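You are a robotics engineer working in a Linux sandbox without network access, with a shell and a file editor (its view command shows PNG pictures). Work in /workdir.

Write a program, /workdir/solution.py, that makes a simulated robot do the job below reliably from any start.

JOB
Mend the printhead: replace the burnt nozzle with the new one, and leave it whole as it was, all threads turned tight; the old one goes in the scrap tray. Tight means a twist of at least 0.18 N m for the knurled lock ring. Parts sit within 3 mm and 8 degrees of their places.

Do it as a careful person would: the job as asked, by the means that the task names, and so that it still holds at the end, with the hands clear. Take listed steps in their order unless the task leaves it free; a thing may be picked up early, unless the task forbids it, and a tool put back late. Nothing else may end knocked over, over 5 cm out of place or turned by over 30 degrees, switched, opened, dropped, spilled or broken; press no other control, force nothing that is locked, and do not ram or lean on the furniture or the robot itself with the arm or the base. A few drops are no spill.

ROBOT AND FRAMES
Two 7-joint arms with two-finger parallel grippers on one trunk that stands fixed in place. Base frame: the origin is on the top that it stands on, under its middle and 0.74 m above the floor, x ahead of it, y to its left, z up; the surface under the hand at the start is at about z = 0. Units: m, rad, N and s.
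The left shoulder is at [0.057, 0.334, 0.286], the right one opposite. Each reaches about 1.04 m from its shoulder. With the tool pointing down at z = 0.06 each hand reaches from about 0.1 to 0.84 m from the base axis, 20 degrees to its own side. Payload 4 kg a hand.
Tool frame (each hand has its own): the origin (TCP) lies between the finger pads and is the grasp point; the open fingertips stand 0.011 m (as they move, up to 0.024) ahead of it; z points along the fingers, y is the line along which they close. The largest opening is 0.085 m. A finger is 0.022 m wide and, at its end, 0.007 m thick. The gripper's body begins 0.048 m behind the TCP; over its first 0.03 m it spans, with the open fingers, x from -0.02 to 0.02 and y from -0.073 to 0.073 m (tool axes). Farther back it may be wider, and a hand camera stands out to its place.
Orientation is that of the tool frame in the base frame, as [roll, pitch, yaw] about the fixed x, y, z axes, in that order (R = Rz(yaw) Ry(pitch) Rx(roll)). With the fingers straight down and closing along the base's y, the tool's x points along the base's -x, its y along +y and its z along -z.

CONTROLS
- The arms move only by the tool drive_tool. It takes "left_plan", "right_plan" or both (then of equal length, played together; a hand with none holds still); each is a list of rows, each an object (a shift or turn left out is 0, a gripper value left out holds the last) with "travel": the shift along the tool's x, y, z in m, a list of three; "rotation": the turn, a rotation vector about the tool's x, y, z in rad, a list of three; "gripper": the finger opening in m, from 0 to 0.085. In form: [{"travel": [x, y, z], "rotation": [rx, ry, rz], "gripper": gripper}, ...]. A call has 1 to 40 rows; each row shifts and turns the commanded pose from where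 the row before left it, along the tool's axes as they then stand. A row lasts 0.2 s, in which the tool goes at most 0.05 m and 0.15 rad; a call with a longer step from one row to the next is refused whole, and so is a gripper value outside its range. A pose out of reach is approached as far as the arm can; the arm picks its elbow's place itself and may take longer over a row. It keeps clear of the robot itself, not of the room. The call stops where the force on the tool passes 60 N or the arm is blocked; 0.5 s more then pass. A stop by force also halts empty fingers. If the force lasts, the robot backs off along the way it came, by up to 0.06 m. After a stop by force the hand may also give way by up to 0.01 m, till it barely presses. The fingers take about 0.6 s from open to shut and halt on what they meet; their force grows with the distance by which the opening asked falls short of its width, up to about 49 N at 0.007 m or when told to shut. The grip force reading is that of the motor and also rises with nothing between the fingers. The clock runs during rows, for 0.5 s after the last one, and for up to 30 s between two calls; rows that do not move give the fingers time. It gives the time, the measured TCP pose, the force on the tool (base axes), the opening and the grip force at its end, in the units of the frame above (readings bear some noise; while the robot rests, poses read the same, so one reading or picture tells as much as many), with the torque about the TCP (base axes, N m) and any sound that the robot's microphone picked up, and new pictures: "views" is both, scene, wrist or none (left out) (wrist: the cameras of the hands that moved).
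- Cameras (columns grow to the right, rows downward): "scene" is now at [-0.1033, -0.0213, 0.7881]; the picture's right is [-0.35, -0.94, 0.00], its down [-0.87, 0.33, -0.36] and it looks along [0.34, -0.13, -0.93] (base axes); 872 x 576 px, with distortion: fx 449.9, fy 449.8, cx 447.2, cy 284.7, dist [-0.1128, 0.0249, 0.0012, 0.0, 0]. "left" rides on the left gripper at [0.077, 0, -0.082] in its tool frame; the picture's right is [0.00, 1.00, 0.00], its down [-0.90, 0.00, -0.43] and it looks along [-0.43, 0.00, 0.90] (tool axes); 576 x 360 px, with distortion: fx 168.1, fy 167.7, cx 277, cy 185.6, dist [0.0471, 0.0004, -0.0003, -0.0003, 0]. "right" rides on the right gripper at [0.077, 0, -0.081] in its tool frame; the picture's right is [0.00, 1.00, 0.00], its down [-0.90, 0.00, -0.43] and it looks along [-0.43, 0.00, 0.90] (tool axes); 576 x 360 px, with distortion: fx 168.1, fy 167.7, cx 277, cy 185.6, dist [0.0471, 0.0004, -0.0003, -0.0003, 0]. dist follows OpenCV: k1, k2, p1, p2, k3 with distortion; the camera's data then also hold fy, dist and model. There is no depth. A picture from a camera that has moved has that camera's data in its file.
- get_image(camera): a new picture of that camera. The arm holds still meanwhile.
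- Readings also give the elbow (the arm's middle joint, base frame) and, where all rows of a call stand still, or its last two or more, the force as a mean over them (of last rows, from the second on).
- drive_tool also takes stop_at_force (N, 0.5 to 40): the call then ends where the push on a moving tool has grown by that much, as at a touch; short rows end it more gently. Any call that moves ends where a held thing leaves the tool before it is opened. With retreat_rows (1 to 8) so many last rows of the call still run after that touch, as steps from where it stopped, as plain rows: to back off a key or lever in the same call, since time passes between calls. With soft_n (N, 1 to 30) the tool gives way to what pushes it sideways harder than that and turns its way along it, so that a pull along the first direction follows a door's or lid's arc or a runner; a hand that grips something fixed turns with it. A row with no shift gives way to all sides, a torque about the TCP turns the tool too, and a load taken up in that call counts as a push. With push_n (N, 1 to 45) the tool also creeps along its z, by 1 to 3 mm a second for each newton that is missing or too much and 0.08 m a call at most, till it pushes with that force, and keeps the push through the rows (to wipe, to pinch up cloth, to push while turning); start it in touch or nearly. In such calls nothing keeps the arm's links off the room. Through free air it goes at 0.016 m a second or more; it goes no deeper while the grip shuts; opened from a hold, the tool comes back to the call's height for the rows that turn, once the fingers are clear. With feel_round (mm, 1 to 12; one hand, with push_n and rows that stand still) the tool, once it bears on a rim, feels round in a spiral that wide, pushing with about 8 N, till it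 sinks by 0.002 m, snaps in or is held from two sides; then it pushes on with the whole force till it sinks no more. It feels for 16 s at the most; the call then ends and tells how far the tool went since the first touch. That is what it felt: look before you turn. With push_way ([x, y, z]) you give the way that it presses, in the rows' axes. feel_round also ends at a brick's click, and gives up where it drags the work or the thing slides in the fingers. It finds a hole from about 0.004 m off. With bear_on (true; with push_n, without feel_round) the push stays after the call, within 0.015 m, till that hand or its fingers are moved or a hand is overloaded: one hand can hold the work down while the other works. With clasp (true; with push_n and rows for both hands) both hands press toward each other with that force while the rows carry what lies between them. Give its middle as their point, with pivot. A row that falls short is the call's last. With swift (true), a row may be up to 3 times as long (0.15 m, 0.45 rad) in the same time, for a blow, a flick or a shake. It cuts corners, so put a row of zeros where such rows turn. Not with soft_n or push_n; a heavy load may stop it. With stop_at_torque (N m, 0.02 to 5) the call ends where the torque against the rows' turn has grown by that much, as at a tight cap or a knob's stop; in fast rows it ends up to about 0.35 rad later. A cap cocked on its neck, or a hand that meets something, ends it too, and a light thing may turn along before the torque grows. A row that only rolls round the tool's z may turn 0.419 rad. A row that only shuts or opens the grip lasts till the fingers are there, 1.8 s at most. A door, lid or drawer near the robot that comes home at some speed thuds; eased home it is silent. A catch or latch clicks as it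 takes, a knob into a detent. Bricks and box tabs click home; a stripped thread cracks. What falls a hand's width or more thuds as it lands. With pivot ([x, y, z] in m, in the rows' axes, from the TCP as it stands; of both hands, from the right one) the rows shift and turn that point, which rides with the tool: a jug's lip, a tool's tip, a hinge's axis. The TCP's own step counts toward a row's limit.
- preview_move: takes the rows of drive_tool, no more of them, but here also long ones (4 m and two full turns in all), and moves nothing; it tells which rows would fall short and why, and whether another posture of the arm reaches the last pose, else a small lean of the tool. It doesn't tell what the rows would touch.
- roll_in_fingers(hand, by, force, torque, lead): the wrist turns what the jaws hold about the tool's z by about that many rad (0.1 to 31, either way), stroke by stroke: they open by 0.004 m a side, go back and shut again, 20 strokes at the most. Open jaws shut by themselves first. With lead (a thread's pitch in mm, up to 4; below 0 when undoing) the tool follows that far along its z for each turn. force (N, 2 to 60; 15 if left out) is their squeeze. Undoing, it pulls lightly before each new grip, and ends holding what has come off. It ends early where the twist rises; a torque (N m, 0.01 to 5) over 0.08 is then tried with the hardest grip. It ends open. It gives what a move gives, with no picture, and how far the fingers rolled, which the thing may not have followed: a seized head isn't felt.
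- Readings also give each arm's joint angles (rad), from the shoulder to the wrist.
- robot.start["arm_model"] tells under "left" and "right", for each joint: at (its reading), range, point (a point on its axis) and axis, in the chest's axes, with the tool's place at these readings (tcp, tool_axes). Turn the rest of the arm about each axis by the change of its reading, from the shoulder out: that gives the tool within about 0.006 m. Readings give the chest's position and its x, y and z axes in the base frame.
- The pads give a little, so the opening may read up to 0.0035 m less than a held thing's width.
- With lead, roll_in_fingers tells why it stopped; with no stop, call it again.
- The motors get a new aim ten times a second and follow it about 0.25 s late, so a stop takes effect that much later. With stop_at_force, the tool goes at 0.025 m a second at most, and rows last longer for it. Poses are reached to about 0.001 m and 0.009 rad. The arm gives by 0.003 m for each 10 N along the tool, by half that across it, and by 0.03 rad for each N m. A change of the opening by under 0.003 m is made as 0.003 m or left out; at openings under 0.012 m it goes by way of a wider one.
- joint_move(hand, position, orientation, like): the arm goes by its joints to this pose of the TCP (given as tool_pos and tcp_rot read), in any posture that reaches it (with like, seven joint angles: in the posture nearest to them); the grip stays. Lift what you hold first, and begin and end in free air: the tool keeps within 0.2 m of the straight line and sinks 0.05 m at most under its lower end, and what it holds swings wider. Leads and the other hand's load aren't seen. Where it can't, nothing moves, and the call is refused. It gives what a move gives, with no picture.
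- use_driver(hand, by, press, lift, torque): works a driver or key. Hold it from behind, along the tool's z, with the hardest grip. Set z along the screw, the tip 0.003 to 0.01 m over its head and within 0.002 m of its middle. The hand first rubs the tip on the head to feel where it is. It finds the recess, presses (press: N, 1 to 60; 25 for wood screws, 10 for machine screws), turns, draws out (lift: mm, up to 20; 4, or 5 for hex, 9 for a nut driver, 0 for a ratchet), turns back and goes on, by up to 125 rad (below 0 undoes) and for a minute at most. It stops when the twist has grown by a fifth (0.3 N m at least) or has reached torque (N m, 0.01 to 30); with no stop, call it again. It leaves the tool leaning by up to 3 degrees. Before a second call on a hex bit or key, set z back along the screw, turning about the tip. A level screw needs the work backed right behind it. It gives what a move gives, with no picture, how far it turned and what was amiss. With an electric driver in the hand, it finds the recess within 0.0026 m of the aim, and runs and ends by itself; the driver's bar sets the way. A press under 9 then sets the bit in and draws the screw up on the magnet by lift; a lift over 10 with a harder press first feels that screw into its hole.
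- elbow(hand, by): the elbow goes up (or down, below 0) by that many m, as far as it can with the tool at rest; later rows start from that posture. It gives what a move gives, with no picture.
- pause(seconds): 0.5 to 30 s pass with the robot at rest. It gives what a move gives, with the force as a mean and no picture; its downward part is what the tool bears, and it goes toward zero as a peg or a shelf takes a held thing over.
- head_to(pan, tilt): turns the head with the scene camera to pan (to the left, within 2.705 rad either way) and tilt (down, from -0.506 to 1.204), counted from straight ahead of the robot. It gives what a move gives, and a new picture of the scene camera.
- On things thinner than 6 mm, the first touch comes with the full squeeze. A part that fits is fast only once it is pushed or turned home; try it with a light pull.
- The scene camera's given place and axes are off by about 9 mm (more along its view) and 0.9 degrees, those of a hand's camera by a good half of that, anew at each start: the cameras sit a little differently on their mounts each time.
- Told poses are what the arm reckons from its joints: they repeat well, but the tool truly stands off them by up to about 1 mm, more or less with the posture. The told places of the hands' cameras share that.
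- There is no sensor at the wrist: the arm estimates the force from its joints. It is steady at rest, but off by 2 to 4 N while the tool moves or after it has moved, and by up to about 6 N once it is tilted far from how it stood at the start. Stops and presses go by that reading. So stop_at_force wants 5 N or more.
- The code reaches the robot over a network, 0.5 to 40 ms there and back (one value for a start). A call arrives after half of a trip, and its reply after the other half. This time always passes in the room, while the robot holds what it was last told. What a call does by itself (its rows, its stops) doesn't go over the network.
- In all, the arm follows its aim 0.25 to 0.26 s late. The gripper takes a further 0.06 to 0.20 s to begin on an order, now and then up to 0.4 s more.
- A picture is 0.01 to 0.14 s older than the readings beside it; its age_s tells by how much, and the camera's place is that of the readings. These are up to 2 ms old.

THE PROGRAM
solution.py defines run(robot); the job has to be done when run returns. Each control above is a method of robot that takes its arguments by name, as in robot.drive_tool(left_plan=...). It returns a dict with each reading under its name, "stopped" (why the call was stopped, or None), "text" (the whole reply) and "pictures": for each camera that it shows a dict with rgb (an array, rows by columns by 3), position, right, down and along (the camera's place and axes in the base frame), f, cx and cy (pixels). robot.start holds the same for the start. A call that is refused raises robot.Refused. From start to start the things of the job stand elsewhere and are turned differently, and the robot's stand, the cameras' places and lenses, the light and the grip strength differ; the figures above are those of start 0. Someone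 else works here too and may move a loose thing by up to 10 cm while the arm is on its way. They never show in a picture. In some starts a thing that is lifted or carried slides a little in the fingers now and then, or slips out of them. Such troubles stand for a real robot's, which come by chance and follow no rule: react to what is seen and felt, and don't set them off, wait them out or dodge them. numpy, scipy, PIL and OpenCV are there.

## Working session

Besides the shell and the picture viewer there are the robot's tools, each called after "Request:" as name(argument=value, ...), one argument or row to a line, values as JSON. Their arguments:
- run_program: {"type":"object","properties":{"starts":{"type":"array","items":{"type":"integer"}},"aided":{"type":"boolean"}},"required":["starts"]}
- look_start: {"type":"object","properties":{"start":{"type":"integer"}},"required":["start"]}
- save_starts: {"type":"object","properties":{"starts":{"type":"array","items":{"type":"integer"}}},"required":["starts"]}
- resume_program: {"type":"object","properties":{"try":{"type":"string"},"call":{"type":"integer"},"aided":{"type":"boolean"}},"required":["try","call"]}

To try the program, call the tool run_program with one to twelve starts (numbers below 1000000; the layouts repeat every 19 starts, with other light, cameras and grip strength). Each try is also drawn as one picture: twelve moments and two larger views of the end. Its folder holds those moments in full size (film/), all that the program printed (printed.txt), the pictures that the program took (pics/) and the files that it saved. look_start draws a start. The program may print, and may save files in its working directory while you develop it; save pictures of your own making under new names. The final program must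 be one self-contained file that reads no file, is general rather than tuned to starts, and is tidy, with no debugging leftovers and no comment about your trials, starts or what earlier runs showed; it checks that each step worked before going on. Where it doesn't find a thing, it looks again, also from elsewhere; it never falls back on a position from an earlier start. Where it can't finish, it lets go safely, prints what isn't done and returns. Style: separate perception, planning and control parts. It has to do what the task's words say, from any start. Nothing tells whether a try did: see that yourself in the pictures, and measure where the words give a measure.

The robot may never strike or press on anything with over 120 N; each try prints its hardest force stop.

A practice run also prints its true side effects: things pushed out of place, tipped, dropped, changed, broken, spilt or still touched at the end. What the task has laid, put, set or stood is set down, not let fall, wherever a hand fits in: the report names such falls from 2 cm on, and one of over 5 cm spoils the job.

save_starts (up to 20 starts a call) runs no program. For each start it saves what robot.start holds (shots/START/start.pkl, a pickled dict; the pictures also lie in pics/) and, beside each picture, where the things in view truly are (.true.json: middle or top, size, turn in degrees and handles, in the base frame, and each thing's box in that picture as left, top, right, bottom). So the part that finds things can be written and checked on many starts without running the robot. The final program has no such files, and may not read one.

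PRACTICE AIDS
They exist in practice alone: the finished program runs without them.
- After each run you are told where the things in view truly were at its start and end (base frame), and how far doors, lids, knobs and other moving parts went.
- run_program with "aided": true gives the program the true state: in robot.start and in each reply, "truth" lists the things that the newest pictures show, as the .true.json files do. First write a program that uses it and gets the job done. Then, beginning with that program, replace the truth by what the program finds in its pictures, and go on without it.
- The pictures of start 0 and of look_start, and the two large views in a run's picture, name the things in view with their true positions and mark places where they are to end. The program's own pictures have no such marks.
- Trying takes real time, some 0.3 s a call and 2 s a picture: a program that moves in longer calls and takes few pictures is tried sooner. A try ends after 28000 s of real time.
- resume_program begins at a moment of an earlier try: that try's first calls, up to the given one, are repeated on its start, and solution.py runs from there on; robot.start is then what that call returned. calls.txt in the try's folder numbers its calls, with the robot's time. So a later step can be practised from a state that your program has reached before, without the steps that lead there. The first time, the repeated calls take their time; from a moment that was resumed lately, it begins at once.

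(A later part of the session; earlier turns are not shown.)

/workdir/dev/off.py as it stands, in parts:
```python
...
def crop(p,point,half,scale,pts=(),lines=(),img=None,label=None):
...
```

View /workdir/runs/037_start100/film.png

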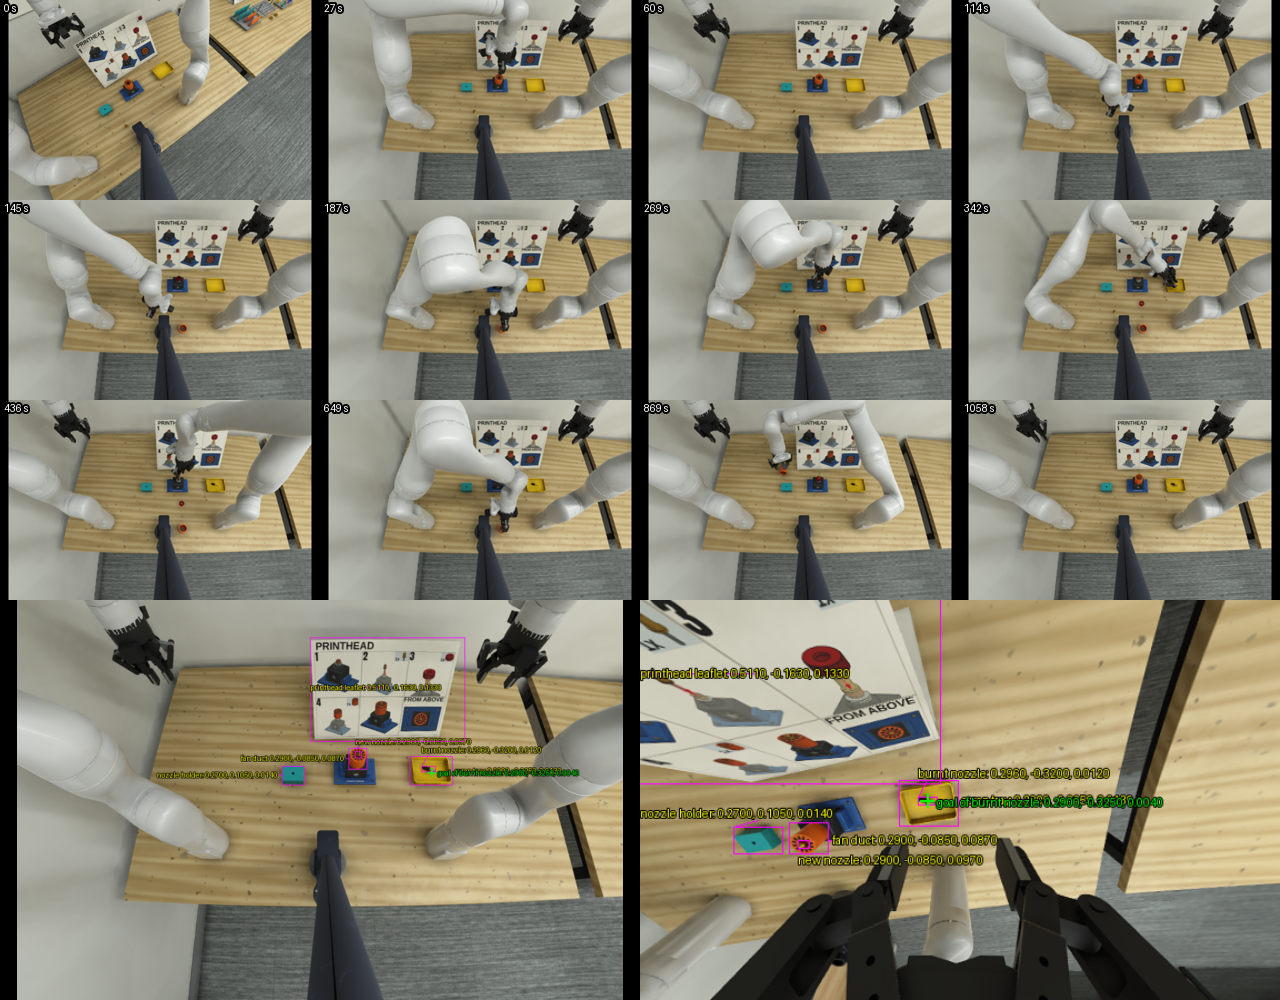

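View /workdir/runs/037_start106/film.png

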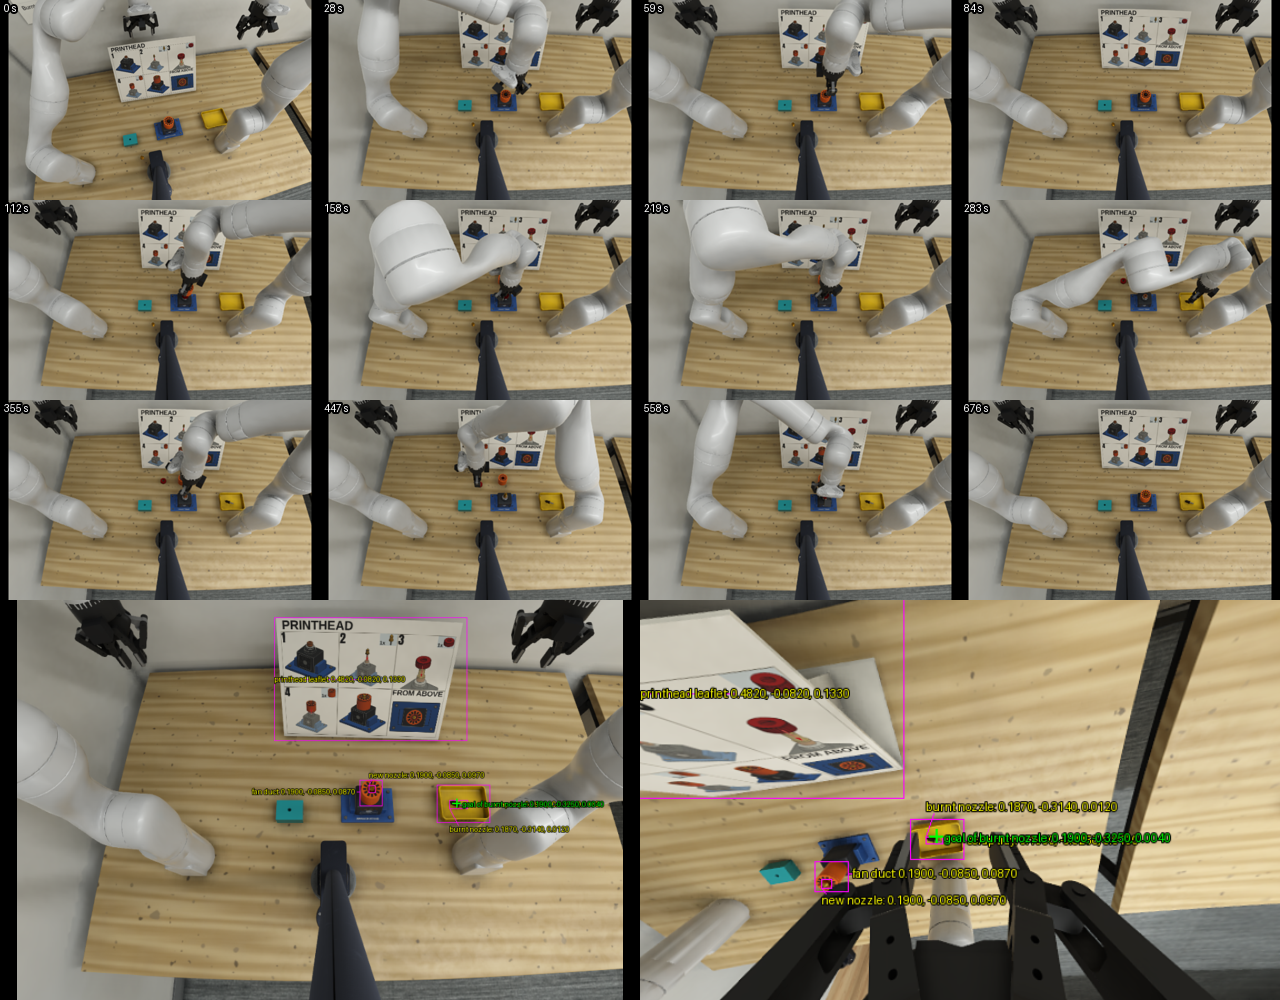

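```bash
cd /workdir && cmp solution.py dev/solution_035.py && echo identical; cat dev/t_sym.py | head -40; echo ----; cat dev/tail_turn.py
```

```text
identical
exec(open('/workdir/dev/off.py').read())
def log(*a): pass
N=241; xs=np.linspace(-0.028,0.028,N); plane=np.stack([*np.meshgrid(xs,-xs),np.zeros((N,N))],-1)
tops=[]; sides=[]
for f in sorted(glob.glob('runs/029_start*/*calibrate_camera.pkl')):
    p=load(f); t=true(p,'fan duct')
    if not t: continue
    duct=Pose(vec(*t['centre'][:2],DUCT.seat))
    fit=fit_outline(DUCT,[p],duct,SLIDE,0.02).pose
    m=find_marks(p,fit.shifted(UP*DUCT.length))
    if not m: continue
    px=p.camera.project(m.p+plane).astype(np.float32)
    tops.append(cv2.remap(p.rgb,px,None,cv2.INTER_CUBIC).astype(float))
print(len(tops)); top=np.mean(tops,0)
g=top.sum(2); c=N//2; ang=np.arange(720)*np.pi/360
for r in (0.011,0.015,0.019,0.021):
    v=cv2.remap(g.astype(np.float32),(c+r/0.028*c*np.cos(ang))[None].astype(np.float32),(c+r/0.028*c*np.sin(ang))[None].astype(np.float32),cv2.INTER_LINEAR)[0]
    F=np.abs(np.fft.rfft(v))/v.sum(); print(r,{k:round(F[k],3) for k in (1,2,3,4,6,12,24)})
Image.fromarray(cv2.resize(top.clip(0,255).astype(np.uint8),None,fx=2,fy=2)).save('/tmp/top.png')
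----
_run=run
def run(robot):
    try: _run(robot)
    except Exception as e:
        log(_tb.format_exc()); print('EXC',repr(e)[:150])
    h=_S['handler']
    if h.rig.readings.get('truth') is not None:
        debug_fixtures(h.bench); h.rig.look(0.0)
        log('END',{n:(t['centre'],t['tilt'],t['yaw'],_S['n']-t['n']) for n,t in _S['truth'].items()})
# practice only: the duct goes on 11 degrees askew at first
_goals=Job.seat_goals
def _askew(self,part,hand):
    g=_goals(self,part,hand)
    if part is DUCT and not self.was_on(DUCT) and not _S.get('once'):
        if self.load: _S['once']=1
        return [q.spun(0.2) for q in g]
    return g
Job.seat_goals=_askew
```

```bash
cd /workdir && python3 - <<'P'
from PIL import Image, ImageDraw
import glob
runs=['035_start88','035_start90','035_start95','035_start96','037_start107']
W=Image.new('RGB',(5*320,2*320))
for i,r in enumerate(runs):
    fs=sorted(glob.glob(f'runs/{r}/pics/*.png'))
    for row,k in enumerate((-7,-1)):
        im=Image.open(fs[k]).convert('RGB').crop((197,90,357,250)).resize((320,320),Image.LANCZOS)
        ImageDraw.Draw(im).text((4,4),r[4:]+' '+fs[k].split('/')[-1],fill='yellow')
        W.paste(im,(i*320,row*320))
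W.save('/tmp/rings.png')
P
```

```text
(no output)
```

View /tmp/rings.png

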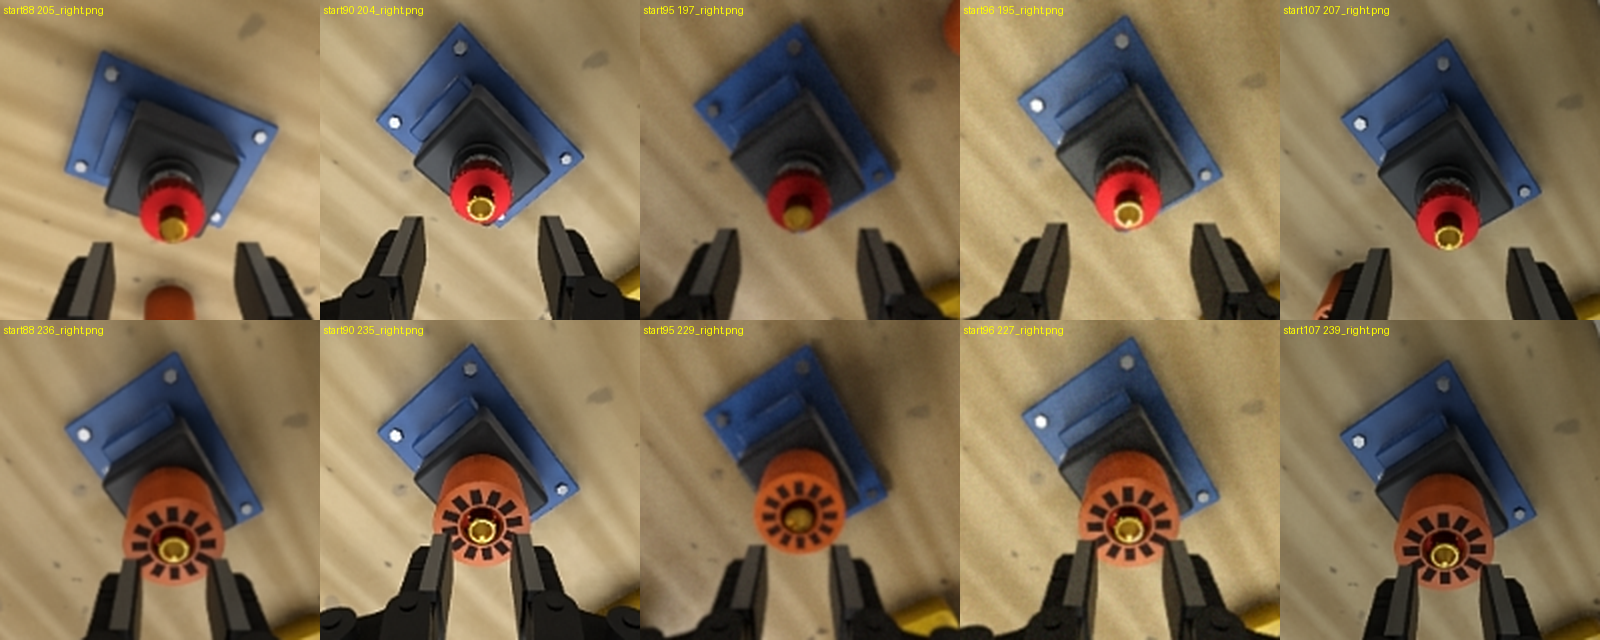

